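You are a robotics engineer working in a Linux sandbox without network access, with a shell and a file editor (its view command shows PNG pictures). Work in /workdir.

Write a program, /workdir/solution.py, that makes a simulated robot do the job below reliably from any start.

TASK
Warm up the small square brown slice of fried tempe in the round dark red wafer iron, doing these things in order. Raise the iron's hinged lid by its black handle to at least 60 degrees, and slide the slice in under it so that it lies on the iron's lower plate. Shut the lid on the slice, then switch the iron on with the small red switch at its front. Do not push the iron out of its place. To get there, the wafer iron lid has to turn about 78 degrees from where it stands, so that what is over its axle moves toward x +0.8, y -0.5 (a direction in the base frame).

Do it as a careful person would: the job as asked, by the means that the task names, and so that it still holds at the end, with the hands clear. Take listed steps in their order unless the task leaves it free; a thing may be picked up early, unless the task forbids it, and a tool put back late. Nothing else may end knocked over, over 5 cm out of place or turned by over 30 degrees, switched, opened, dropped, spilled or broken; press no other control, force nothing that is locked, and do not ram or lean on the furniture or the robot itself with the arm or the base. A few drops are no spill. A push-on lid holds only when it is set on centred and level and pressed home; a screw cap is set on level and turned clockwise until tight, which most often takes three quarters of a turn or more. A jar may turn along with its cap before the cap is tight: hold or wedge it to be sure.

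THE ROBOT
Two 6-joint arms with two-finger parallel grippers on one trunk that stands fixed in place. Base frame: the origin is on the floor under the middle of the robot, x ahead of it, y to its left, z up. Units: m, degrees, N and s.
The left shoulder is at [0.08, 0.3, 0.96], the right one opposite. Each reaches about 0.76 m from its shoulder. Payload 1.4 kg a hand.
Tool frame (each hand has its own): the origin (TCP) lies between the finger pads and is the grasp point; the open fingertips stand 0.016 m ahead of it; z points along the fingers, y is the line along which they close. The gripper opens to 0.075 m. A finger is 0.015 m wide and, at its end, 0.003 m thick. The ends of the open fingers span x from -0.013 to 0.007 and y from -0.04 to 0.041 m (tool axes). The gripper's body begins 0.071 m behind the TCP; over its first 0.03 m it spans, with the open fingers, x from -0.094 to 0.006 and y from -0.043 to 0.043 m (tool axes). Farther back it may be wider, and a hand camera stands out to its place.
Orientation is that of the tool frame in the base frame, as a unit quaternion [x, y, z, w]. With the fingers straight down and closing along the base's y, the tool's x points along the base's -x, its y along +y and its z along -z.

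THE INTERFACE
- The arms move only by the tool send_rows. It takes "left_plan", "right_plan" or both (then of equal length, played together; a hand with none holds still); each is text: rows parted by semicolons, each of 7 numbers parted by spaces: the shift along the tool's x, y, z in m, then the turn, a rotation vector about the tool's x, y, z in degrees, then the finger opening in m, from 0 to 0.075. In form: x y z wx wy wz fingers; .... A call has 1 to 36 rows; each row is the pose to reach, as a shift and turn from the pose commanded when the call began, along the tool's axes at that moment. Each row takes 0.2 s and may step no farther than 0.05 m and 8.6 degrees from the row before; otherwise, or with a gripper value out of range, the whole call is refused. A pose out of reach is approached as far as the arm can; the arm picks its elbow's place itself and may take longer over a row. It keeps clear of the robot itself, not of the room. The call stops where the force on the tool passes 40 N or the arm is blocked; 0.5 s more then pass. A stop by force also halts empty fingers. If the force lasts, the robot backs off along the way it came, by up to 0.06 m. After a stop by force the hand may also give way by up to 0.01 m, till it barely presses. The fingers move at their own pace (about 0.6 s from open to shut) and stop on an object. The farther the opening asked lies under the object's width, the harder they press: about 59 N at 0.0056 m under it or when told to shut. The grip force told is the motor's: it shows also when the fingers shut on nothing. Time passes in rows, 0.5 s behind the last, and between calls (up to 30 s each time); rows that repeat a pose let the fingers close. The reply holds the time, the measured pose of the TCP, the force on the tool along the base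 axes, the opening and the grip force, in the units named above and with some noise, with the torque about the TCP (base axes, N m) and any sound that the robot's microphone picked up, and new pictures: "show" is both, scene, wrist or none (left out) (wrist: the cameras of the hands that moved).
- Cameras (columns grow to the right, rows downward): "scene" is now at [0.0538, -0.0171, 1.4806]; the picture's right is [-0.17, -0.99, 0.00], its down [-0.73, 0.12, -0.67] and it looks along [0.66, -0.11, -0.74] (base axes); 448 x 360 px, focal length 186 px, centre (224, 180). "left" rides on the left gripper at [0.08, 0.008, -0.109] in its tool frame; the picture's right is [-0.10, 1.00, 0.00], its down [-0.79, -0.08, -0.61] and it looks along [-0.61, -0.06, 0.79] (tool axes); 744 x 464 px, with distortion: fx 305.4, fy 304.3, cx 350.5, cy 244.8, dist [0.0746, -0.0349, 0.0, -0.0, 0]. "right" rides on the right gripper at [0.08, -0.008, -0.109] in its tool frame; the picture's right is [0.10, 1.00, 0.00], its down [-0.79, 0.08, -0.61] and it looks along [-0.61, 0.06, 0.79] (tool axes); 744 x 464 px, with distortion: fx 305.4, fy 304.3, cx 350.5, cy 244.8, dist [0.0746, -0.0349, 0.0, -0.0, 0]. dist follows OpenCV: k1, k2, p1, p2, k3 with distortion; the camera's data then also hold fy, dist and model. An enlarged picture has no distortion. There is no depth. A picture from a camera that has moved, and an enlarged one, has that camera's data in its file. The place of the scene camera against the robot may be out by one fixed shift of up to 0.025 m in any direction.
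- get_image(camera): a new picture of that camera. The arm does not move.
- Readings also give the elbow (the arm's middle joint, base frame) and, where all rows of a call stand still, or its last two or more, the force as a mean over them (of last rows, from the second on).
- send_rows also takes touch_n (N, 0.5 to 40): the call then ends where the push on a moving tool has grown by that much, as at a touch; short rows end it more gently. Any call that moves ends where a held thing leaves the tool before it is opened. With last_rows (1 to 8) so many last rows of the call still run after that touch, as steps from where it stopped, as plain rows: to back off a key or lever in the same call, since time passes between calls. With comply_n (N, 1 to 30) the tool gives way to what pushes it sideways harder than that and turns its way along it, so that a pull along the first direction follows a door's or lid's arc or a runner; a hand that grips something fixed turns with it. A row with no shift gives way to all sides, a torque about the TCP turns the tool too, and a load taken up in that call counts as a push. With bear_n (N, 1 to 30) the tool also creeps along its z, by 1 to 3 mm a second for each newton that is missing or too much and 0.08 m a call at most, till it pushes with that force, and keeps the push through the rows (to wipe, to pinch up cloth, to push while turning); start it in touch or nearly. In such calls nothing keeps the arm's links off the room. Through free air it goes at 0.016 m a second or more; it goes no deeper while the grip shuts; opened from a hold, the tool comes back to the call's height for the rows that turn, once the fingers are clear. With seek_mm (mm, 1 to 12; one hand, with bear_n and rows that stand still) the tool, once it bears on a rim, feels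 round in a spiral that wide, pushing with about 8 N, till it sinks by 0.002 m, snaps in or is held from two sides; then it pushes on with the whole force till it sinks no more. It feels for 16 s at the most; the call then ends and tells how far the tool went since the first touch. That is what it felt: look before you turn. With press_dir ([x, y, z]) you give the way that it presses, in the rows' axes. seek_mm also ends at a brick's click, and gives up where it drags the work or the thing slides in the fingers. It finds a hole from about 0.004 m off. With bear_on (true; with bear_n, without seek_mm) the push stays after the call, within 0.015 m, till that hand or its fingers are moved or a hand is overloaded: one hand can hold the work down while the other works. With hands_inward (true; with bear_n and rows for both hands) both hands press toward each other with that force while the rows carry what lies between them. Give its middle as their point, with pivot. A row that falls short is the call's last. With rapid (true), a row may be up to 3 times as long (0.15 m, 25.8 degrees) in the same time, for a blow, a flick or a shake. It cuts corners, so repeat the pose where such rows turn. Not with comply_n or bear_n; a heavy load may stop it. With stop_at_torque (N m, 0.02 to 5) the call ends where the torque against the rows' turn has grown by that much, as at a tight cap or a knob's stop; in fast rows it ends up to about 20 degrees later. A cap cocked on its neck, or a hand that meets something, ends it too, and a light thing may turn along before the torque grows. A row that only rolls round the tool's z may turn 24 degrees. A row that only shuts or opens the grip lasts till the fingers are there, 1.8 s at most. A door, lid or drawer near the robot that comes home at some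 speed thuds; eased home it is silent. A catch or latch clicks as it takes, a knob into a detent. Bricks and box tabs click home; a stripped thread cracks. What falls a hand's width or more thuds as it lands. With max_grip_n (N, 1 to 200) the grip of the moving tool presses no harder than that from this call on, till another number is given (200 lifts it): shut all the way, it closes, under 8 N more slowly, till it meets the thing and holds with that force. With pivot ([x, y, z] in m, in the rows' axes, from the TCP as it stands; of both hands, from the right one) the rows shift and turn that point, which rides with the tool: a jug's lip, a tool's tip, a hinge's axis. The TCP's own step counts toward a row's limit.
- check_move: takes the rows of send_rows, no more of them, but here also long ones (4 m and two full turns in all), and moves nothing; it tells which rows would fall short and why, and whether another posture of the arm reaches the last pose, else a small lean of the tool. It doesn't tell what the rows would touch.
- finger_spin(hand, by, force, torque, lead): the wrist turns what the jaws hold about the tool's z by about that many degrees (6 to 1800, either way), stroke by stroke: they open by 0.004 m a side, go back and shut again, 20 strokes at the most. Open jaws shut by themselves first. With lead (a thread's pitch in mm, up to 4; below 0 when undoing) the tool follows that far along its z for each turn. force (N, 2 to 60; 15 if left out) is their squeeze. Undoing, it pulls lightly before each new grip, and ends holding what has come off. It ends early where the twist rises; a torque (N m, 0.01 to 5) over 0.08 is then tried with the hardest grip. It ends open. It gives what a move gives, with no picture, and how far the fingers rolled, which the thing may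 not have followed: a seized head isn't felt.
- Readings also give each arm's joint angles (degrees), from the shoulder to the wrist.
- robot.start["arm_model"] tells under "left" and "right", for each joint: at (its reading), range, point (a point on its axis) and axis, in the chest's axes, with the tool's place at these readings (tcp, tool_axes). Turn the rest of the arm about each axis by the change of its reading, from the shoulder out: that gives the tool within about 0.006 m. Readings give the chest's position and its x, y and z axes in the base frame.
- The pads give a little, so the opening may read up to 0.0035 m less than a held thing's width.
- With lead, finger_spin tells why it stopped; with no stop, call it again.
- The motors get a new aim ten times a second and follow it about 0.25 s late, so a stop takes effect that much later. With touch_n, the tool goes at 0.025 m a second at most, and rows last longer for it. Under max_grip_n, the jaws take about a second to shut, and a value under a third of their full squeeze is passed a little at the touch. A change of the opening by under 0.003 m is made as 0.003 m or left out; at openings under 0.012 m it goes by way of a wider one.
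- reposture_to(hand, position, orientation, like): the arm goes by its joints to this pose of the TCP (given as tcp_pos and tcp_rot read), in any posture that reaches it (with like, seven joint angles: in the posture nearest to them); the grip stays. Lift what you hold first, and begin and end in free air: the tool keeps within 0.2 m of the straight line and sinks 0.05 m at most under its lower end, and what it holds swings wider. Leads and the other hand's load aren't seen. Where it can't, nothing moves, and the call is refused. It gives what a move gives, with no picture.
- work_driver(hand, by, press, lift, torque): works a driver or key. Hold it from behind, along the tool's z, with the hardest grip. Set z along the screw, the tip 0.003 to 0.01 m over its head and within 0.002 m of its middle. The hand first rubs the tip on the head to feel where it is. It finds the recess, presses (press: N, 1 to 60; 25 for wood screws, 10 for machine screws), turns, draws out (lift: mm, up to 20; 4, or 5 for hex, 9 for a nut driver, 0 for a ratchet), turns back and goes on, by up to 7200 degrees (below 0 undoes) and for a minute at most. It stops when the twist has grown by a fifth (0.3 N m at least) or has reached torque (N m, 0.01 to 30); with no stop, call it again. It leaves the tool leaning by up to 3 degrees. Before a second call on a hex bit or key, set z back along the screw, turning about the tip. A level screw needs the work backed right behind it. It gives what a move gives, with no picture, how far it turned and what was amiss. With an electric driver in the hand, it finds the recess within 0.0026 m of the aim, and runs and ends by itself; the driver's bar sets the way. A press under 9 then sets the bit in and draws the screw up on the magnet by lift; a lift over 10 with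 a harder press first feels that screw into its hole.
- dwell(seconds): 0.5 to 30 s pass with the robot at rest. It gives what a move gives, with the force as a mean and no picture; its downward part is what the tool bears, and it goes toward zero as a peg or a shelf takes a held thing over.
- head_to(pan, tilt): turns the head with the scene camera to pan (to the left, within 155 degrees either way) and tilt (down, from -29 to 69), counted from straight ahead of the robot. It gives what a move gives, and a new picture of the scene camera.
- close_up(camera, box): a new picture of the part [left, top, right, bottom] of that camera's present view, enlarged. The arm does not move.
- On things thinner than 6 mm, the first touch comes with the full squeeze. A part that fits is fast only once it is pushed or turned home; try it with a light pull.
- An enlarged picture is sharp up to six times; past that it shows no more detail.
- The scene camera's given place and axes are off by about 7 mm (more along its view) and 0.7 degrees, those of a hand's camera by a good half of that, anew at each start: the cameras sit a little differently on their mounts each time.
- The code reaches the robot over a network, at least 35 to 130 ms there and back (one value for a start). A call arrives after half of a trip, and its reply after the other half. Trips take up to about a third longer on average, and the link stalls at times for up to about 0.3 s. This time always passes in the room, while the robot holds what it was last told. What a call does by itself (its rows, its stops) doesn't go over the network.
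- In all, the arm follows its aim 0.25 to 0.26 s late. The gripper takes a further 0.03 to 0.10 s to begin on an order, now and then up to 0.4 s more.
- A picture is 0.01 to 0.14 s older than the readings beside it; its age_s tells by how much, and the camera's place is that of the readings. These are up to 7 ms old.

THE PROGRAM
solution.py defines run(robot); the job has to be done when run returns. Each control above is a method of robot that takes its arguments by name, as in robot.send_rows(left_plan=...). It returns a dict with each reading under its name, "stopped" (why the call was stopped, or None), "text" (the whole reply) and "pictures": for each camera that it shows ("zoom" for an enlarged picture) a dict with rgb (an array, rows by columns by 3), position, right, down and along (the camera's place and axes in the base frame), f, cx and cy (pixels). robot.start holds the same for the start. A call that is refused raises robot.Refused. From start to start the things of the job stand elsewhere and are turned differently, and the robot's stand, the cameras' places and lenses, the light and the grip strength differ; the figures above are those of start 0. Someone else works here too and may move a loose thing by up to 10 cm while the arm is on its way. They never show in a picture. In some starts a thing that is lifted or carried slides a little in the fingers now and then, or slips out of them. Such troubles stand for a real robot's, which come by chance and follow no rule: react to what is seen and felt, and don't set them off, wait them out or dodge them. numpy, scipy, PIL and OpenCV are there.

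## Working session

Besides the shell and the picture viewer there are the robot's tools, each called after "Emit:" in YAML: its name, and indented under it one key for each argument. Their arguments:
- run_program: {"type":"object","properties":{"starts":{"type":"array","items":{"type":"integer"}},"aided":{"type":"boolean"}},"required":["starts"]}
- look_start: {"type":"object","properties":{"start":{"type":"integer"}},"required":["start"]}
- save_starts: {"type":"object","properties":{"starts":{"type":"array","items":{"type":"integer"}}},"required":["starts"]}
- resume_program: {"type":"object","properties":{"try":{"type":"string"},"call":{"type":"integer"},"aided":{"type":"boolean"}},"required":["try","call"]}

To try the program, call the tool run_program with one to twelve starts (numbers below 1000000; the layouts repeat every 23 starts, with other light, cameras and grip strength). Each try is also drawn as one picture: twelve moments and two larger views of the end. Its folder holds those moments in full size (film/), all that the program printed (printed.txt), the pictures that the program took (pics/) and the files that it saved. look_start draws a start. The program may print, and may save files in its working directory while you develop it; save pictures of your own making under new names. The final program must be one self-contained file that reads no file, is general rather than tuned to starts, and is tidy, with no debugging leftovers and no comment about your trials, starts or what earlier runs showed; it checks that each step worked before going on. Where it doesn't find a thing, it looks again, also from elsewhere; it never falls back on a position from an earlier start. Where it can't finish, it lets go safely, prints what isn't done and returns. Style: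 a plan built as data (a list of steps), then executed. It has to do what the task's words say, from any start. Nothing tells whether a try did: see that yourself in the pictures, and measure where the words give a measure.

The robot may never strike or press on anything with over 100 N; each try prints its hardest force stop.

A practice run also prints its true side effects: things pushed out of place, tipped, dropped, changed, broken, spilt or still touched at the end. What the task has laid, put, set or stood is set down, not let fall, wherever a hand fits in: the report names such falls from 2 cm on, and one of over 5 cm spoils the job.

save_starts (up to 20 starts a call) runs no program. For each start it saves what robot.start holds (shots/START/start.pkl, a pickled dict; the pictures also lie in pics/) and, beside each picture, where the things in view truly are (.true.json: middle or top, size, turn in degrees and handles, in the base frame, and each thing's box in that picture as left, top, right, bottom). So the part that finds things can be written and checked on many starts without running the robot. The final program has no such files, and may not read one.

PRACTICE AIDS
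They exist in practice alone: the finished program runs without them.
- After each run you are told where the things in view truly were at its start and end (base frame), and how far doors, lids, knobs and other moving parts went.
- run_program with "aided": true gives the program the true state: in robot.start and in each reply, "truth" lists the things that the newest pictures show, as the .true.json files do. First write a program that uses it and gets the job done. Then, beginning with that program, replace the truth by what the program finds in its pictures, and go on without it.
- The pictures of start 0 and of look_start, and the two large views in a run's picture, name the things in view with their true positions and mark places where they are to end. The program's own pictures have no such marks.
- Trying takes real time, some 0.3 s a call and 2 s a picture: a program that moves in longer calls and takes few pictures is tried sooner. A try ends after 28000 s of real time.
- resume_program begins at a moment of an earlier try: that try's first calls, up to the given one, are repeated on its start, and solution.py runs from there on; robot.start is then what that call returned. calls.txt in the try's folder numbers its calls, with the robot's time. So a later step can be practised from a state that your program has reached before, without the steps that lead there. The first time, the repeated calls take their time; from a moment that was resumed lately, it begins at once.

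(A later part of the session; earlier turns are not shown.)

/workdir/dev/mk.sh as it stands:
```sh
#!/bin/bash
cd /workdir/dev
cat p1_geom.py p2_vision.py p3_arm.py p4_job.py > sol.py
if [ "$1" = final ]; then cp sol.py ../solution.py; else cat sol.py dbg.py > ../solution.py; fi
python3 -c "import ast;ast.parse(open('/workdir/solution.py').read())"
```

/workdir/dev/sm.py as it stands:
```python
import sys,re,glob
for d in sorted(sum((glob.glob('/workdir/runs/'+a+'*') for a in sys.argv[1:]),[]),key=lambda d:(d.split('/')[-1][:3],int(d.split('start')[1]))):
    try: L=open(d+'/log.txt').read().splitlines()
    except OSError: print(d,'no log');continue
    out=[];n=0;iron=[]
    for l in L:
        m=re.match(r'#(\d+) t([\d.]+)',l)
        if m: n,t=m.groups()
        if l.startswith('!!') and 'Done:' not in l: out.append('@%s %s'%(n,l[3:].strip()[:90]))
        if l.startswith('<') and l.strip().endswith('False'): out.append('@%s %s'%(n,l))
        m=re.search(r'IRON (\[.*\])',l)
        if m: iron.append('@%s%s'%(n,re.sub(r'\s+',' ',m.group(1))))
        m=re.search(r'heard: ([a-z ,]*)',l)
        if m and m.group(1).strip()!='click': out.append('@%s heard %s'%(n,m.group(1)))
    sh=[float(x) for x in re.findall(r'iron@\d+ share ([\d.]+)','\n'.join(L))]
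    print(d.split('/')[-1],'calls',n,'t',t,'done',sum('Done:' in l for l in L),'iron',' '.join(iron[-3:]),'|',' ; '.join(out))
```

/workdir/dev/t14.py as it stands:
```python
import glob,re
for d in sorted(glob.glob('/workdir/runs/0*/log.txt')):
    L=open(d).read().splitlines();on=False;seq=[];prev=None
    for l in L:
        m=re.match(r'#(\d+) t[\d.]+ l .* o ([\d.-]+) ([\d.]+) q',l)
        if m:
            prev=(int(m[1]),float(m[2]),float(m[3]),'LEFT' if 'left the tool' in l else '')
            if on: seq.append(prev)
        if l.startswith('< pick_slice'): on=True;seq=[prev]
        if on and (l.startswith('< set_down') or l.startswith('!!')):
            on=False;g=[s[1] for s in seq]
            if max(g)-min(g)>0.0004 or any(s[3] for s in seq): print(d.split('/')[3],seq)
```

Emit:
run_program:
  starts: [1006,1007,1008,1009,1010,1011,1012,1013,1014,1015,1016,1017]

```text
start 1006: the program ran to its end; ended at 115 s after 73 calls; force stops 0; side effects: none; picture: runs/029_start1006/film.png
truly, at the start (base frame, m): wafer iron lid middle [0.611, -0.097, 0.952], turned to -0.0 degrees (shut 0.0, open 100.0); fried tempe slice middle [0.578, 0.105, 0.874], turned 38.0 degrees; wafer iron switch middle [0.513, -0.012, 0.897], turned to -12.0 degrees (shut -12.0, open 12.0); batter jug middle [0.576, -0.386, 0.918], turned -152.0 degrees; sauce bowl middle [0.609, 0.412, 0.897], turned -92.0 degrees; electric wafer iron middle [0.615, -0.099, 0.901], turned -122.0 degrees; enamel milk cup middle [0.593, 0.534, 0.906], turned -92.0 degrees; utensil top drawer middle [0.661, -0.585, 0.678], slid to 0.0 (shut 0.0, open 0.384)
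truly, at the end (base frame, m): wafer iron lid middle [0.611, -0.096, 0.952], turned to 0.0 degrees (shut 0.0, open 100.0); wafer iron switch middle [0.513, -0.012, 0.899], turned to 11.9 degrees (shut -12.0, open 12.0); batter jug middle [0.576, -0.386, 0.918], turned -152.0 degrees; sauce bowl middle [0.609, 0.412, 0.897], turned -92.0 degrees; electric wafer iron middle [0.615, -0.099, 0.901], turned -122.0 degrees; enamel milk cup middle [0.593, 0.534, 0.906], turned -92.0 degrees
truly, parts that move: wafer iron lid turns from 0 (shut) to 100 (open) degrees: -0 at the start, -0 to 74.9 on the way, 0 at the end; wafer iron switch turns from -12 (shut) to 12 (open) degrees: -12 at the start, -12 to 11.9 on the way, 11.9 at the end; utensil top drawer slides from 0 (shut) to 384 (open) mm: 0 at the start, 0 to 0 on the way, 0 at the end; peanut mill crank turns from 0 (shut) to 360 (open) degrees: 0 at the start, 0 to 0 on the way, 0 at the end

start 1007: the program ran to its end; ended at 123 s after 76 calls; force stops 0; side effects: none; picture: runs/029_start1007/film.png
truly, at the start (base frame, m): wafer iron lid middle [0.553, -0.096, 0.952], turned to -0.0 degrees (shut 0.0, open 100.0); fried tempe slice middle [0.491, 0.108, 0.874], turned -136.0 degrees; wafer iron switch middle [0.443, -0.026, 0.897], turned to -12.0 degrees (shut -12.0, open 12.0); batter jug middle [0.558, -0.388, 0.918], turned -144.0 degrees; sauce bowl middle [0.48, 0.408, 0.897], turned -84.0 degrees; electric wafer iron middle [0.557, -0.098, 0.901], turned -114.0 degrees; enamel milk cup middle [0.447, 0.526, 0.906], turned -84.0 degrees; utensil top drawer middle [0.67, -0.572, 0.678], slid to 0.0 (shut 0.0, open 0.384)
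truly, at the end (base frame, m): wafer iron lid middle [0.553, -0.095, 0.952], turned to 0.1 degrees (shut 0.0, open 100.0); wafer iron switch middle [0.444, -0.025, 0.899], turned to 12.0 degrees (shut -12.0, open 12.0); sauce bowl middle [0.48, 0.408, 0.897], turned -84.0 degrees; batter jug middle [0.558, -0.388, 0.918], turned -144.0 degrees; enamel milk cup middle [0.447, 0.526, 0.906], turned -84.0 degrees; electric wafer iron middle [0.557, -0.097, 0.901], turned -114.0 degrees; peanut mill crank middle [0.747, 0.175, 0.989], turned to 0.0 degrees (shut 0.0, open 360.0)
truly, parts that move: wafer iron lid turns from 0 (shut) to 100 (open) degrees: -0 at the start, -0 to 75.7 on the way, 0.1 at the end; wafer iron switch turns from -12 (shut) to 12 (open) degrees: -12 at the start, -12 to 12 on the way, 12 at the end; utensil top drawer slides from 0 (shut) to 384 (open) mm: 0 at the start, 0 to 0 on the way, 0 at the end; peanut mill crank turns from 0 (shut) to 360 (open) degrees: 0 at the start, 0 to 0 on the way, 0 at the end

start 1008: the program ran to its end; ended at 120 s after 77 calls; force stops 0; side effects: none; picture: runs/029_start1008/film.png
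truly, at the start (base frame, m): wafer iron lid middle [0.52, -0.195, 0.952], turned to -0.0 degrees (shut 0.0, open 100.0); fried tempe slice middle [0.515, 0.024, 0.874], turned -109.0 degrees; wafer iron switch middle [0.428, -0.104, 0.897], turned to -12.0 degrees (shut -12.0, open 12.0); sauce bowl middle [0.553, 0.312, 0.897], turned -96.0 degrees; enamel milk cup middle [0.546, 0.436, 0.906], turned -96.0 degrees; electric wafer iron middle [0.524, -0.198, 0.901], turned -126.0 degrees; batter jug middle [0.465, -0.482, 0.918], turned -156.0 degrees; mould top drawer middle [0.657, 0.558, 0.646], slid to 0.0 (shut 0.0, open 0.384)
truly, at the end (base frame, m): wafer iron lid middle [0.52, -0.193, 0.952], turned to 0.1 degrees (shut 0.0, open 100.0); fried tempe slice middle [0.521, -0.193, 0.93], turned -138.0 degrees; wafer iron switch middle [0.43, -0.099, 0.899], turned to 12.0 degrees (shut -12.0, open 12.0); electric wafer iron middle [0.524, -0.195, 0.901], turned -127.0 degrees; batter jug middle [0.465, -0.482, 0.918], turned -156.0 degrees; sauce bowl middle [0.553, 0.312, 0.897], turned -96.0 degrees; enamel milk cup middle [0.546, 0.436, 0.906], turned -96.0 degrees; electric wafer iron cord middle [0.768, -0.392, 0.966]
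truly, parts that move: wafer iron lid turns from 0 (shut) to 100 (open) degrees: -0 at the start, -0 to 76 on the way, 0.1 at the end; wafer iron switch turns from -12 (shut) to 12 (open) degrees: -12 at the start, -12 to 12 on the way, 12 at the end; mould top drawer slides from 0 (shut) to 384 (open) mm: 0 at the start, 0 to 0 on the way, 0 at the end; peanut mill crank turns from 0 (shut) to 360 (open) degrees: 0 at the start, 0 to 0 on the way, 0 at the end

start 1009: the program ran to its end; ended at 162 s after 106 calls; force stops 0; side effects: none; picture: runs/029_start1009/film.png
truly, at the start (base frame, m): wafer iron lid middle [0.548, -0.089, 0.952], turned to -0.0 degrees (shut 0.0, open 100.0); fried tempe slice middle [0.524, 0.1, 0.874], turned -18.0 degrees; wafer iron switch middle [0.442, -0.014, 0.897], turned to -12.0 degrees (shut -12.0, open 12.0); batter jug middle [0.54, -0.381, 0.918], turned -147.0 degrees; sauce bowl middle [0.5, 0.418, 0.897], turned -87.0 degrees; electric wafer iron middle [0.553, -0.091, 0.901], turned -116.0 degrees; enamel milk cup middle [0.473, 0.538, 0.906], turned -87.0 degrees; utensil top drawer middle [0.642, -0.571, 0.678], slid to 0.0 (shut 0.0, open 0.384); electric wafer iron cord middle [0.827, -0.244, 0.963]; blender speed dial middle [0.644, -0.666, 0.953], turned to 0.0 degrees (shut 0.0, open 120.0)
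truly, at the end (base frame, m): wafer iron lid middle [0.548, -0.089, 0.952], turned to 0.0 degrees (shut 0.0, open 100.0); wafer iron switch middle [0.443, -0.014, 0.899], turned to 12.0 degrees (shut -12.0, open 12.0); sauce bowl middle [0.5, 0.418, 0.897], turned -87.0 degrees; batter jug middle [0.54, -0.381, 0.918], turned -147.0 degrees; electric wafer iron middle [0.553, -0.091, 0.901], turned -117.0 degrees; peanut mill crank middle [0.755, 0.172, 0.989], turned to 0.0 degrees (shut 0.0, open 360.0)
truly, parts that move: wafer iron lid turns from 0 (shut) to 100 (open) degrees: -0 at the start, -0 to 76.3 on the way, 0 at the end; wafer iron switch turns from -12 (shut) to 12 (open) degrees: -12 at the start, -12 to 12 on the way, 12 at the end; utensil top drawer slides from 0 (shut) to 384 (open) mm: 0 at the start, 0 to 0 on the way, 0 at the end; blender speed dial turns from 0 (shut) to 120 (open) degrees: 0 at the start, 0 to 0 on the way, 0 at the end; peanut mill crank turns from 0 (shut) to 360 (open) degrees: 0 at the start, 0 to 0 on the way, 0 at the end

start 1010: the program ran to its end; ended at 115 s after 75 calls; force stops 0; side effects: none; picture: runs/029_start1010/film.png
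truly, at the start (base frame, m): wafer iron lid middle [0.536, -0.095, 0.952], turned to -0.0 degrees (shut 0.0, open 100.0); fried tempe slice middle [0.481, 0.137, 0.874], turned 91.0 degrees; wafer iron switch middle [0.432, -0.018, 0.897], turned to -12.0 degrees (shut -12.0, open 12.0); sauce bowl middle [0.499, 0.412, 0.897], turned -88.0 degrees; batter jug middle [0.521, -0.387, 0.918], turned -148.0 degrees; enamel milk cup middle [0.474, 0.533, 0.906], turned -88.0 degrees; electric wafer iron middle [0.54, -0.097, 0.901], turned -118.0 degrees
truly, at the end (base frame, m): wafer iron lid middle [0.536, -0.095, 0.952], turned to 0.1 degrees (shut 0.0, open 100.0); wafer iron switch middle [0.432, -0.017, 0.899], turned to 11.9 degrees (shut -12.0, open 12.0); batter jug middle [0.521, -0.387, 0.918], turned -148.0 degrees; sauce bowl middle [0.499, 0.412, 0.897], turned -88.0 degrees; enamel milk cup middle [0.474, 0.533, 0.906], turned -88.0 degrees; electric wafer iron middle [0.54, -0.097, 0.901], turned -118.0 degrees; peanut mill crank middle [0.749, 0.161, 0.989], turned to 0.0 degrees (shut 0.0, open 360.0)
truly, parts that move: wafer iron lid turns from 0 (shut) to 100 (open) degrees: -0 at the start, -0 to 74.6 on the way, 0.1 at the end; wafer iron switch turns from -12 (shut) to 12 (open) degrees: -12 at the start, -12 to 11.9 on the way, 11.9 at the end; peanut mill crank turns from 0 (shut) to 360 (open) degrees: 0 at the start, 0 to 0 on the way, 0 at the end; blender speed dial turns from 0 (shut) to 120 (open) degrees: 0 at the start, 0 to 0 on the way, 0 at the end

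start 1011: the program ran to its end; ended at 114 s after 74 calls; force stops 0; side effects: none; picture: runs/029_start1011/film.png
truly, at the start (base frame, m): wafer iron lid middle [0.551, -0.066, 0.952], turned to -0.0 degrees (shut 0.0, open 100.0); fried tempe slice middle [0.522, 0.143, 0.874], turned -162.0 degrees; wafer iron switch middle [0.443, 0.006, 0.897], turned to -12.0 degrees (shut -12.0, open 12.0); batter jug middle [0.552, -0.358, 0.918], turned -145.0 degrees; sauce bowl middle [0.487, 0.439, 0.897], turned -85.0 degrees; electric wafer iron middle [0.555, -0.068, 0.901], turned -115.0 degrees; enamel milk cup middle [0.455, 0.558, 0.906], turned -85.0 degrees; utensil top drawer middle [0.66, -0.544, 0.678], slid to 0.0 (shut 0.0, open 0.384); blender speed dial middle [0.665, -0.639, 0.953], turned to 0.0 degrees (shut 0.0, open 120.0)
truly, at the end (base frame, m): wafer iron lid middle [0.55, -0.063, 0.952], turned to 0.1 degrees (shut 0.0, open 100.0); wafer iron switch middle [0.444, 0.012, 0.899], turned to 11.9 degrees (shut -12.0, open 12.0); batter jug middle [0.552, -0.358, 0.918], turned -145.0 degrees; sauce bowl middle [0.487, 0.439, 0.897], turned -85.0 degrees; enamel milk cup middle [0.455, 0.558, 0.906], turned -85.0 degrees; electric wafer iron middle [0.555, -0.065, 0.901], turned -116.0 degrees; peanut mill crank middle [0.75, 0.201, 0.989], turned to 0.0 degrees (shut 0.0, open 360.0)
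truly, parts that move: wafer iron lid turns from 0 (shut) to 100 (open) degrees: -0 at the start, -0 to 75.7 on the way, 0.1 at the end; wafer iron switch turns from -12 (shut) to 12 (open) degrees: -12 at the start, -12 to 11.9 on the way, 11.9 at the end; utensil top drawer slides from 0 (shut) to 384 (open) mm: 0 at the start, 0 to 0 on the way, 0 at the end; blender speed dial turns from 0 (shut) to 120 (open) degrees: 0 at the start, 0 to 0 on the way, 0 at the end; peanut mill crank turns from 0 (shut) to 360 (open) degrees: 0 at the start, 0 to 0 on the way, 0 at the end

start 1012: the program ran to its end; ended at 118 s after 76 calls; force stops 0; side effects: none; picture: runs/029_start1012/film.png
truly, at the start (base frame, m): wafer iron lid middle [0.528, -0.146, 0.952], turned to -0.0 degrees (shut 0.0, open 100.0); fried tempe slice middle [0.524, 0.061, 0.874], turned -76.0 degrees; wafer iron switch middle [0.43, -0.06, 0.897], turned to -12.0 degrees (shut -12.0, open 12.0); batter jug middle [0.489, -0.435, 0.918], turned -152.0 degrees; sauce bowl middle [0.533, 0.363, 0.897], turned -92.0 degrees; electric wafer iron middle [0.532, -0.148, 0.901], turned -122.0 degrees; enamel milk cup middle [0.518, 0.485, 0.906], turned -92.0 degrees
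truly, at the end (base frame, m): wafer iron lid middle [0.528, -0.146, 0.952], turned to 0.1 degrees (shut 0.0, open 100.0); wafer iron switch middle [0.43, -0.06, 0.899], turned to 11.9 degrees (shut -12.0, open 12.0); sauce bowl middle [0.533, 0.363, 0.897], turned -92.0 degrees; batter jug middle [0.489, -0.435, 0.918], turned -152.0 degrees; electric wafer iron middle [0.532, -0.148, 0.901], turned -122.0 degrees; electric wafer iron cord middle [0.789, -0.329, 0.963]
truly, parts that move: wafer iron lid turns from 0 (shut) to 100 (open) degrees: -0 at the start, -0 to 76.8 on the way, 0.1 at the end; wafer iron switch turns from -12 (shut) to 12 (open) degrees: -12 at the start, -12 to 11.9 on the way, 11.9 at the end; peanut mill crank turns from 0 (shut) to 360 (open) degrees: 0 at the start, 0 to 0 on the way, 0 at the end

start 1013: the program ran to its end; ended at 115 s after 74 calls; force stops 0; side effects: none; picture: runs/029_start1013/film.png
truly, at the start (base frame, m): wafer iron lid middle [0.562, -0.065, 0.952], turned to -0.0 degrees (shut 0.0, open 100.0); fried tempe slice middle [0.521, 0.145, 0.874], turned 9.0 degrees; wafer iron switch middle [0.454, 0.007, 0.897], turned to -12.0 degrees (shut -12.0, open 12.0); batter jug middle [0.561, -0.357, 0.918], turned -145.0 degrees; sauce bowl middle [0.5, 0.44, 0.897], turned -85.0 degrees; electric wafer iron middle [0.566, -0.067, 0.901], turned -115.0 degrees; enamel milk cup middle [0.47, 0.559, 0.906], turned -85.0 degrees; utensil top drawer middle [0.668, -0.544, 0.678], slid to 0.0 (shut 0.0, open 0.384); blender speed dial middle [0.672, -0.639, 0.953], turned to 0.0 degrees (shut 0.0, open 120.0)
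truly, at the end (base frame, m): wafer iron lid middle [0.561, -0.064, 0.952], turned to 0.1 degrees (shut 0.0, open 100.0); wafer iron switch middle [0.455, 0.01, 0.899], turned to 12.0 degrees (shut -12.0, open 12.0); sauce bowl middle [0.5, 0.44, 0.897], turned -85.0 degrees; batter jug middle [0.561, -0.357, 0.918], turned -145.0 degrees; enamel milk cup middle [0.47, 0.559, 0.906], turned -85.0 degrees; electric wafer iron middle [0.566, -0.066, 0.901], turned -116.0 degrees; peanut mill crank middle [0.762, 0.201, 0.989], turned to 0.0 degrees (shut 0.0, open 360.0)
truly, parts that move: wafer iron lid turns from 0 (shut) to 100 (open) degrees: -0 at the start, -0 to 76.7 on the way, 0.1 at the end; wafer iron switch turns from -12 (shut) to 12 (open) degrees: -12 at the start, -12 to 12 on the way, 12 at the end; utensil top drawer slides from 0 (shut) to 384 (open) mm: 0 at the start, 0 to 0 on the way, 0 at the end; blender speed dial turns from 0 (shut) to 120 (open) degrees: 0 at the start, 0 to 0 on the way, 0 at the end; peanut mill crank turns from 0 (shut) to 360 (open) degrees: 0 at the start, 0 to 0 on the way, 0 at the end

start 1014: the program ran to its end; ended at 117 s after 77 calls; force stops 0; side effects: none; picture: runs/029_start1014/film.png
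truly, at the start (base frame, m): wafer iron lid middle [0.558, -0.043, 0.952], turned to -0.0 degrees (shut 0.0, open 100.0); fried tempe slice middle [0.523, 0.187, 0.874], turned 176.0 degrees; wafer iron switch middle [0.458, 0.039, 0.897], turned to -12.0 degrees (shut -12.0, open 12.0); sauce bowl middle [0.544, 0.466, 0.897], turned -90.0 degrees; batter jug middle [0.53, -0.333, 0.918], turned -150.0 degrees; enamel milk cup middle [0.525, 0.588, 0.906], turned -90.0 degrees; electric wafer iron middle [0.562, -0.045, 0.901], turned -120.0 degrees; peanut mill crank middle [0.783, 0.203, 0.989], turned to 0.0 degrees (shut 0.0, open 360.0); utensil top drawer middle [0.619, -0.53, 0.678], slid to 0.0 (shut 0.0, open 0.384); tray cupboard left door middle [0.442, 0.296, 0.442], turned to 0.0 degrees (shut 0.0, open 110.0)
truly, at the end (base frame, m): wafer iron lid middle [0.557, -0.041, 0.952], turned to 0.1 degrees (shut 0.0, open 100.0); wafer iron switch middle [0.458, 0.042, 0.899], turned to 12.0 degrees (shut -12.0, open 12.0); batter jug middle [0.53, -0.333, 0.918], turned -150.0 degrees; sauce bowl middle [0.544, 0.466, 0.897], turned -90.0 degrees; electric wafer iron middle [0.561, -0.044, 0.901], turned -121.0 degrees; blender speed dial middle [0.614, -0.625, 0.953], turned to 0.0 degrees (shut 0.0, open 120.0); peanut mill crank middle [0.783, 0.203, 0.989], turned to 0.0 degrees (shut 0.0, open 360.0)
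truly, parts that move: wafer iron lid turns from 0 (shut) to 100 (open) degrees: -0 at the start, -0 to 75.6 on the way, 0.1 at the end; wafer iron switch turns from -12 (shut) to 12 (open) degrees: -12 at the start, -12 to 12 on the way, 12 at the end; peanut mill crank turns from 0 (shut) to 360 (open) degrees: 0 at the start, 0 to 0 on the way, 0 at the end; utensil top drawer slides from 0 (shut) to 384 (open) mm: 0 at the start, 0 to 0 on the way, 0 at the end; tray cupboard left door turns from 0 (shut) to 110 (open) degrees: 0 at the start, 0 to 0 on the way, 0 at the end; blender speed dial turns from 0 (shut) to 120 (open) degrees: 0 at the start, 0 to 0 on the way, 0 at the end

start 1015: the program ran to its end; ended at 119 s after 77 calls; force stops 0; side effects: none; picture: runs/029_start1015/film.png
truly, at the start (base frame, m): wafer iron lid middle [0.557, -0.1, 0.952], turned to -0.0 degrees (shut 0.0, open 100.0); fried tempe slice middle [0.507, 0.111, 0.874], turned 18.0 degrees; sauce bowl middle [0.522, 0.408, 0.897], turned -88.0 degrees; batter jug middle [0.541, -0.391, 0.918], turned -148.0 degrees; electric wafer iron middle [0.561, -0.102, 0.901], turned -118.0 degrees; enamel milk cup middle [0.498, 0.529, 0.906], turned -88.0 degrees; peanut mill crank middle [0.771, 0.155, 0.989], turned to 0.0 degrees (shut 0.0, open 360.0); utensil top drawer middle [0.638, -0.584, 0.678], slid to 0.0 (shut 0.0, open 0.384); electric wafer iron cord middle [0.832, -0.262, 0.963]
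truly, at the end (base frame, m): wafer iron lid middle [0.556, -0.098, 0.952], turned to 0.1 degrees (shut 0.0, open 100.0); wafer iron switch middle [0.454, -0.019, 0.899], turned to 12.0 degrees (shut -12.0, open 12.0); batter jug middle [0.541, -0.391, 0.918], turned -148.0 degrees; sauce bowl middle [0.522, 0.408, 0.897], turned -88.0 degrees; electric wafer iron middle [0.56, -0.101, 0.901], turned -119.0 degrees; peanut mill crank middle [0.771, 0.155, 0.989], turned to 0.0 degrees (shut 0.0, open 360.0)
truly, parts that move: wafer iron lid turns from 0 (shut) to 100 (open) degrees: -0 at the start, -0 to 76.8 on the way, 0.1 at the end; peanut mill crank turns from 0 (shut) to 360 (open) degrees: 0 at the start, 0 to 0 on the way, 0 at the end; utensil top drawer slides from 0 (shut) to 384 (open) mm: 0 at the start, 0 to 0 on the way, 0 at the end; wafer iron switch turns from -12 (shut) to 12 (open) degrees: -12 at the start, -12 to 12 on the way, 12 at the end

start 1016: the program ran to its end; ended at 180 s after 115 calls; force stops 0; side effects: none; picture: runs/029_start1016/film.png
truly, at the start (base frame, m): wafer iron lid middle [0.549, -0.057, 0.952], turned to -0.0 degrees (shut 0.0, open 100.0); fried tempe slice middle [0.535, 0.158, 0.874], turned 90.0 degrees; wafer iron switch middle [0.457, 0.035, 0.897], turned to -12.0 degrees (shut -12.0, open 12.0); batter jug middle [0.49, -0.343, 0.918], turned -156.0 degrees; sauce bowl middle [0.589, 0.45, 0.897], turned -96.0 degrees; enamel milk cup middle [0.583, 0.573, 0.906], turned -96.0 degrees; electric wafer iron middle [0.553, -0.06, 0.901], turned -126.0 degrees; utensil top drawer middle [0.558, -0.548, 0.678], slid to 0.0 (shut 0.0, open 0.384); blender speed dial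 middle [0.543, -0.642, 0.953], turned to 0.0 degrees (shut 0.0, open 120.0); peanut mill crank middle [0.798, 0.163, 0.989], turned to 0.0 degrees (shut 0.0, open 360.0); tray cupboard left door middle [0.469, 0.292, 0.442], turned to 0.0 degrees (shut 0.0, open 110.0)
truly, at the end (base frame, m): wafer iron lid middle [0.548, -0.056, 0.952], turned to -0.0 degrees (shut 0.0, open 100.0); wafer iron switch middle [0.457, 0.036, 0.899], turned to 12.0 degrees (shut -12.0, open 12.0); batter jug middle [0.49, -0.343, 0.918], turned -156.0 degrees; sauce bowl middle [0.589, 0.45, 0.897], turned -96.0 degrees; electric wafer iron middle [0.552, -0.059, 0.901], turned -127.0 degrees; blender speed dial middle [0.543, -0.642, 0.953], turned to 0.0 degrees (shut 0.0, open 120.0); electric wafer iron cord middle [0.795, -0.258, 0.964]
truly, parts that move: wafer iron lid turns from 0 (shut) to 100 (open) degrees: -0 at the start, -0 to 75.8 on the way, -0 at the end; wafer iron switch turns from -12 (shut) to 12 (open) degrees: -12 at the start, -12 to 12 on the way, 12 at the end; utensil top drawer slides from 0 (shut) to 384 (open) mm: 0 at the start, 0 to 0 on the way, 0 at the end; blender speed dial turns from 0 (shut) to 120 (open) degrees: 0 at the start, 0 to 0 on the way, 0 at the end; peanut mill crank turns from 0 (shut) to 360 (open) degrees: 0 at the start, 0 to 0 on the way, 0 at the end; tray cupboard left door turns from 0 (shut) to 110 (open) degrees: 0 at the start, 0 to 0 on the way, 0 at the end
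  the slice is no longer where it was

start 1017: the program ran to its end; ended at 128 s after 87 calls; force stops 0; side effects: none; picture: runs/029_start1017/film.png
truly, at the start (base frame, m): wafer iron lid middle [0.558, -0.094, 0.952], turned to -0.0 degrees (shut 0.0, open 100.0); fried tempe slice middle [0.501, 0.111, 0.874], turned -88.0 degrees; wafer iron switch middle [0.452, -0.02, 0.897], turned to -12.0 degrees (shut -12.0, open 12.0); batter jug middle [0.553, -0.385, 0.918], turned -146.0 degrees; sauce bowl middle [0.505, 0.412, 0.897], turned -86.0 degrees; electric wafer iron middle [0.563, -0.096, 0.901], turned -116.0 degrees; enamel milk cup middle [0.477, 0.532, 0.906], turned -86.0 degrees; utensil top drawer middle [0.657, -0.574, 0.678], slid to 0.0 (shut 0.0, open 0.384)
truly, at the end (base frame, m): wafer iron lid middle [0.557, -0.092, 0.952], turned to 0.1 degrees (shut 0.0, open 100.0); wafer iron switch middle [0.452, -0.016, 0.899], turned to 12.0 degrees (shut -12.0, open 12.0); sauce bowl middle [0.505, 0.412, 0.897], turned -86.0 degrees; batter jug middle [0.553, -0.385, 0.918], turned -146.0 degrees; enamel milk cup middle [0.477, 0.532, 0.906], turned -86.0 degrees; electric wafer iron middle [0.562, -0.094, 0.901], turned -117.0 degrees; peanut mill crank middle [0.763, 0.169, 0.989], turned to 0.0 degrees (shut 0.0, open 360.0)
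truly, parts that move: wafer iron lid turns from 0 (shut) to 100 (open) degrees: -0 at the start, -0 to 75.8 on the way, 0.1 at the end; wafer iron switch turns from -12 (shut) to 12 (open) degrees: -12 at the start, -12 to 12 on the way, 12 at the end; utensil top drawer slides from 0 (shut) to 384 (open) mm: 0 at the start, 0 to 0 on the way, 0 at the end; peanut mill crank turns from 0 (shut) to 360 (open) degrees: 0 at the start, 0 to 0 on the way, 0 at the end
  the slice is no longer where it was
```

```bash
cd /workdir/dev && python3 sm.py 029; python3 t14.py | grep '^029'
```

```text
029_start1006 calls 72 t 114.5 done 7 iron  | 
029_start1007 calls 75 t 122.8 done 7 iron  | 
029_start1008 calls 76 t 120.3 done 7 iron  | 
029_start1009 calls 105 t 161.7 done 7 iron  | @73 < push_rocker False ; @77 < iron_is_on False
029_start1010 calls 74 t 114.8 done 7 iron  | 
029_start1011 calls 73 t 114.3 done 7 iron  | 
029_start1012 calls 75 t 117.8 done 7 iron  | 
029_start1013 calls 73 t 115.1 done 7 iron  | 
029_start1014 calls 76 t 116.8 done 7 iron  | 
029_start1015 calls 76 t 118.6 done 7 iron  | 
029_start1016 calls 114 t 179.6 done 7 iron  | @28 the slice is no longer where it was ; @82 < push_rocker False ; @86 < iron_is_on False
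029_start1017 calls 86 t 127.5 done 7 iron  | @28 the slice is no longer where it was
029_start1007 [(36, 0.0313, 5.0, ''), (37, 0.0297, 6.1, ''), (39, 0.0297, 5.9, ''), (40, 0.0297, 5.9, '')]
```

```bash
cd /workdir/dev && cat > plate.py <<'EOF'
import sys,glob,cv2,numpy as np
ims=[]
for d in sorted(glob.glob('/workdir/runs/'+sys.argv[1]+'*')):
    P=sorted(p for p in glob.glob(d+'/pics/*.png') if 'left' in p or 'right' in p)
    last=max(i for i,p in enumerate(P) if p.endswith('right.png'))
    p=[p for p in P[:last] if p.endswith('left.png')][-1]
    im=cv2.imread(p)[::-1,::-1];im=(255*(im/255.)**.65).astype(np.uint8)[130:430,170:630]
    im=cv2.resize(im,(322,210));cv2.putText(im,d.split('start')[1],(5,200),0,0.6,(0,255,255),2);ims.append(im)
while len(ims)%4: ims.append(ims[0]*0)
cv2.imwrite('/workdir/viz/a.png',np.vstack([np.hstack(ims[i:i+4]) for i in range(0,len(ims),4)]))
EOF
python3 plate.py 029; for s in 1016 1017; do grep 'slice@' ../runs/029_start$s/log.txt | grep -v ', 1.0)\|17. \]' | sed -n 3,8p | cut -c1-110; done
```

```text
    slice@25 [-141.1  167.5    6. ] -> (array([-137.7,  167.9,    2.9]), 126, 0.35, 0.0) 
    slice@27 [-141.1  167.5    6. ] -> (array([-140.4,  171.6,    5. ]), 127, 0.29, 0.0) 
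    slice@29 [-140.4  171.6    5. ] -> None 
    slice@35 [-111.6  224.7    6. ] -> (array([-108.9,  229. ,    0.3]), 30, 1.28, 0.0) 
    slice@37 [-110.6  228.     6. ] -> (array([-105.1,  229.6,    1.4]), 126, 0.35, 0.0) 
    slice@39 [-110.6  228.     6. ] -> (array([-106.3,  233.2,    1.2]), 125, 0.39, 0.0) 
    slice@23 [129.2 395.    6. ] -> None 
    slice@25 [-140.2  160.4    6. ] -> (array([-141.5,  160. ,    5.6]), 118, 0.45, 0.0) 
    slice@27 [-140.2  160.4    6. ] -> (array([-143.9,  161.4,    8.8]), 120, 0.35, 0.0) 
    slice@29 [-143.9  161.4    8.8] -> None 
    slice@35 [-131.   245.9    6. ] -> (array([-130.3,  246.7,    4.9]), 118, 0.61, 0.0) 
    slice@35 [129.3 393.6   6. ] -> None 
```

View /workdir/viz/a.png

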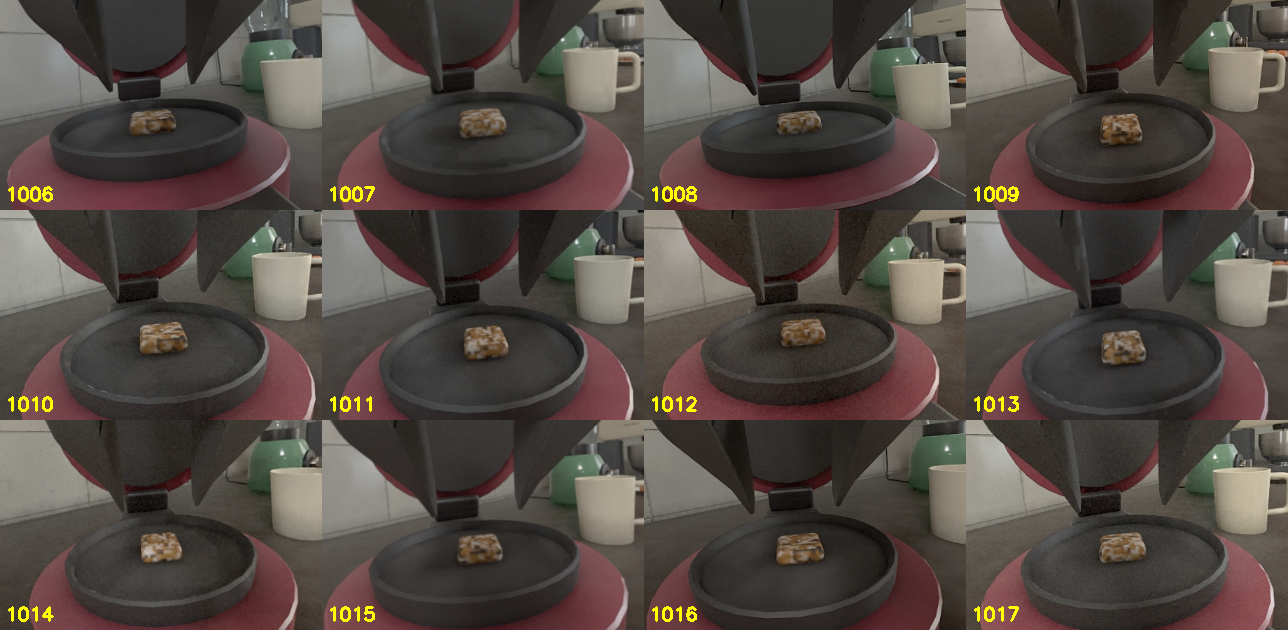

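```bash
cd /workdir/dev && ./mk.sh final && cp sol.py sol_v030.py && grep -n "open(\|pickle\|truth\|print(" ../solution.py; awk 'length>120' ../solution.py | wc -l; grep -n '#' ../solution.py | grep -v '# --'; tail -42 ../solution.py
```

```text
921:    def lid_is_open(self):
1167:        print(f"  {trouble}")
1186:            print("Not done: " + "; ".join(rest.aim for rest in PLAN[index:]) + ".")
1188:        print(f"Done: {step.aim}.")
0
142:# Tool frame: a fingertip's outline as the hand's camera sees it (y from the pad).
492:    core = mask * (gold > (ground + top) / 2)   # leaves out the slice's sheen on a glossy counter
548:LEVER = 0.1     # weighs a turn (radians) against a shift
569:        self.errors = np.zeros(9)   # of the six joints, then of the head camera's place
622:        self.least_gap = None        # set while the fingers are shut on something
623:        self.offset = np.zeros(3)    # of the camera from its given place, in tool axes
624:        self.iron = None             # the iron's true pose, as well as this arm knows it
779:        self.scene = None       # the head's present view
780:        self.frame = None       # the iron's pose as the head sees it
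782:        self.slice = None       # its middle in the iron's frame, where it was last seen
783:        self.picked_at = None   # the left hand's pose when it took the slice
Step = namedtuple("Step", "aim action check recovery tries")

PLAN = [
    Step("find the wafer iron", Job.find_iron, None, [], 1),
    Step("find the slice", Job.find_slice, None, [], 1),
    Step("get the hands ready", Job.ready_hands, None, [], 2),
    Step("raise the lid", Job.raise_lid, Job.lid_is_open, [Job.clear_right, Job.watch_iron], 4),
    Step("lay the slice on the plate", Job.load_slice, Job.slice_is_on_plate, [Job.clear_left, Job.watch_iron], 8),
    Step("shut the lid", Job.shut_lid, Job.lid_is_shut, [Job.clear_right, Job.watch_iron], 3),
    Step("switch the iron on", Job.switch_on, Job.iron_is_on,
         [Job.clear_left, Job.clear_right, Job.watch_iron, Job.steady_iron], 4),
]
LET_GO = [Job.put_slice_back, Job.clear_left, Job.clear_right]


def attempt(job, action):
    """Runs one action or check, and tells whether it went well."""
    try:
        return action(job) is not False
    except (Failed, job.robot.Refused, QhullError, ValueError) as trouble:
        print(f"  {trouble}")
        return False


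def carry_out(job, step):
    for _ in range(step.tries):
        if attempt(job, step.action) and (step.check is None or attempt(job, lambda job: bool(step.check(job)))):
            return True
        for action in step.recovery:
            attempt(job, action)
    return False


def run(robot):
    job = Job(robot)
    for index, step in enumerate(PLAN):
        if not carry_out(job, step):
            for action in LET_GO:
                attempt(job, action)
            print("Not done: " + "; ".join(rest.aim for rest in PLAN[index:]) + ".")
            return
        print(f"Done: {step.aim}.")
```

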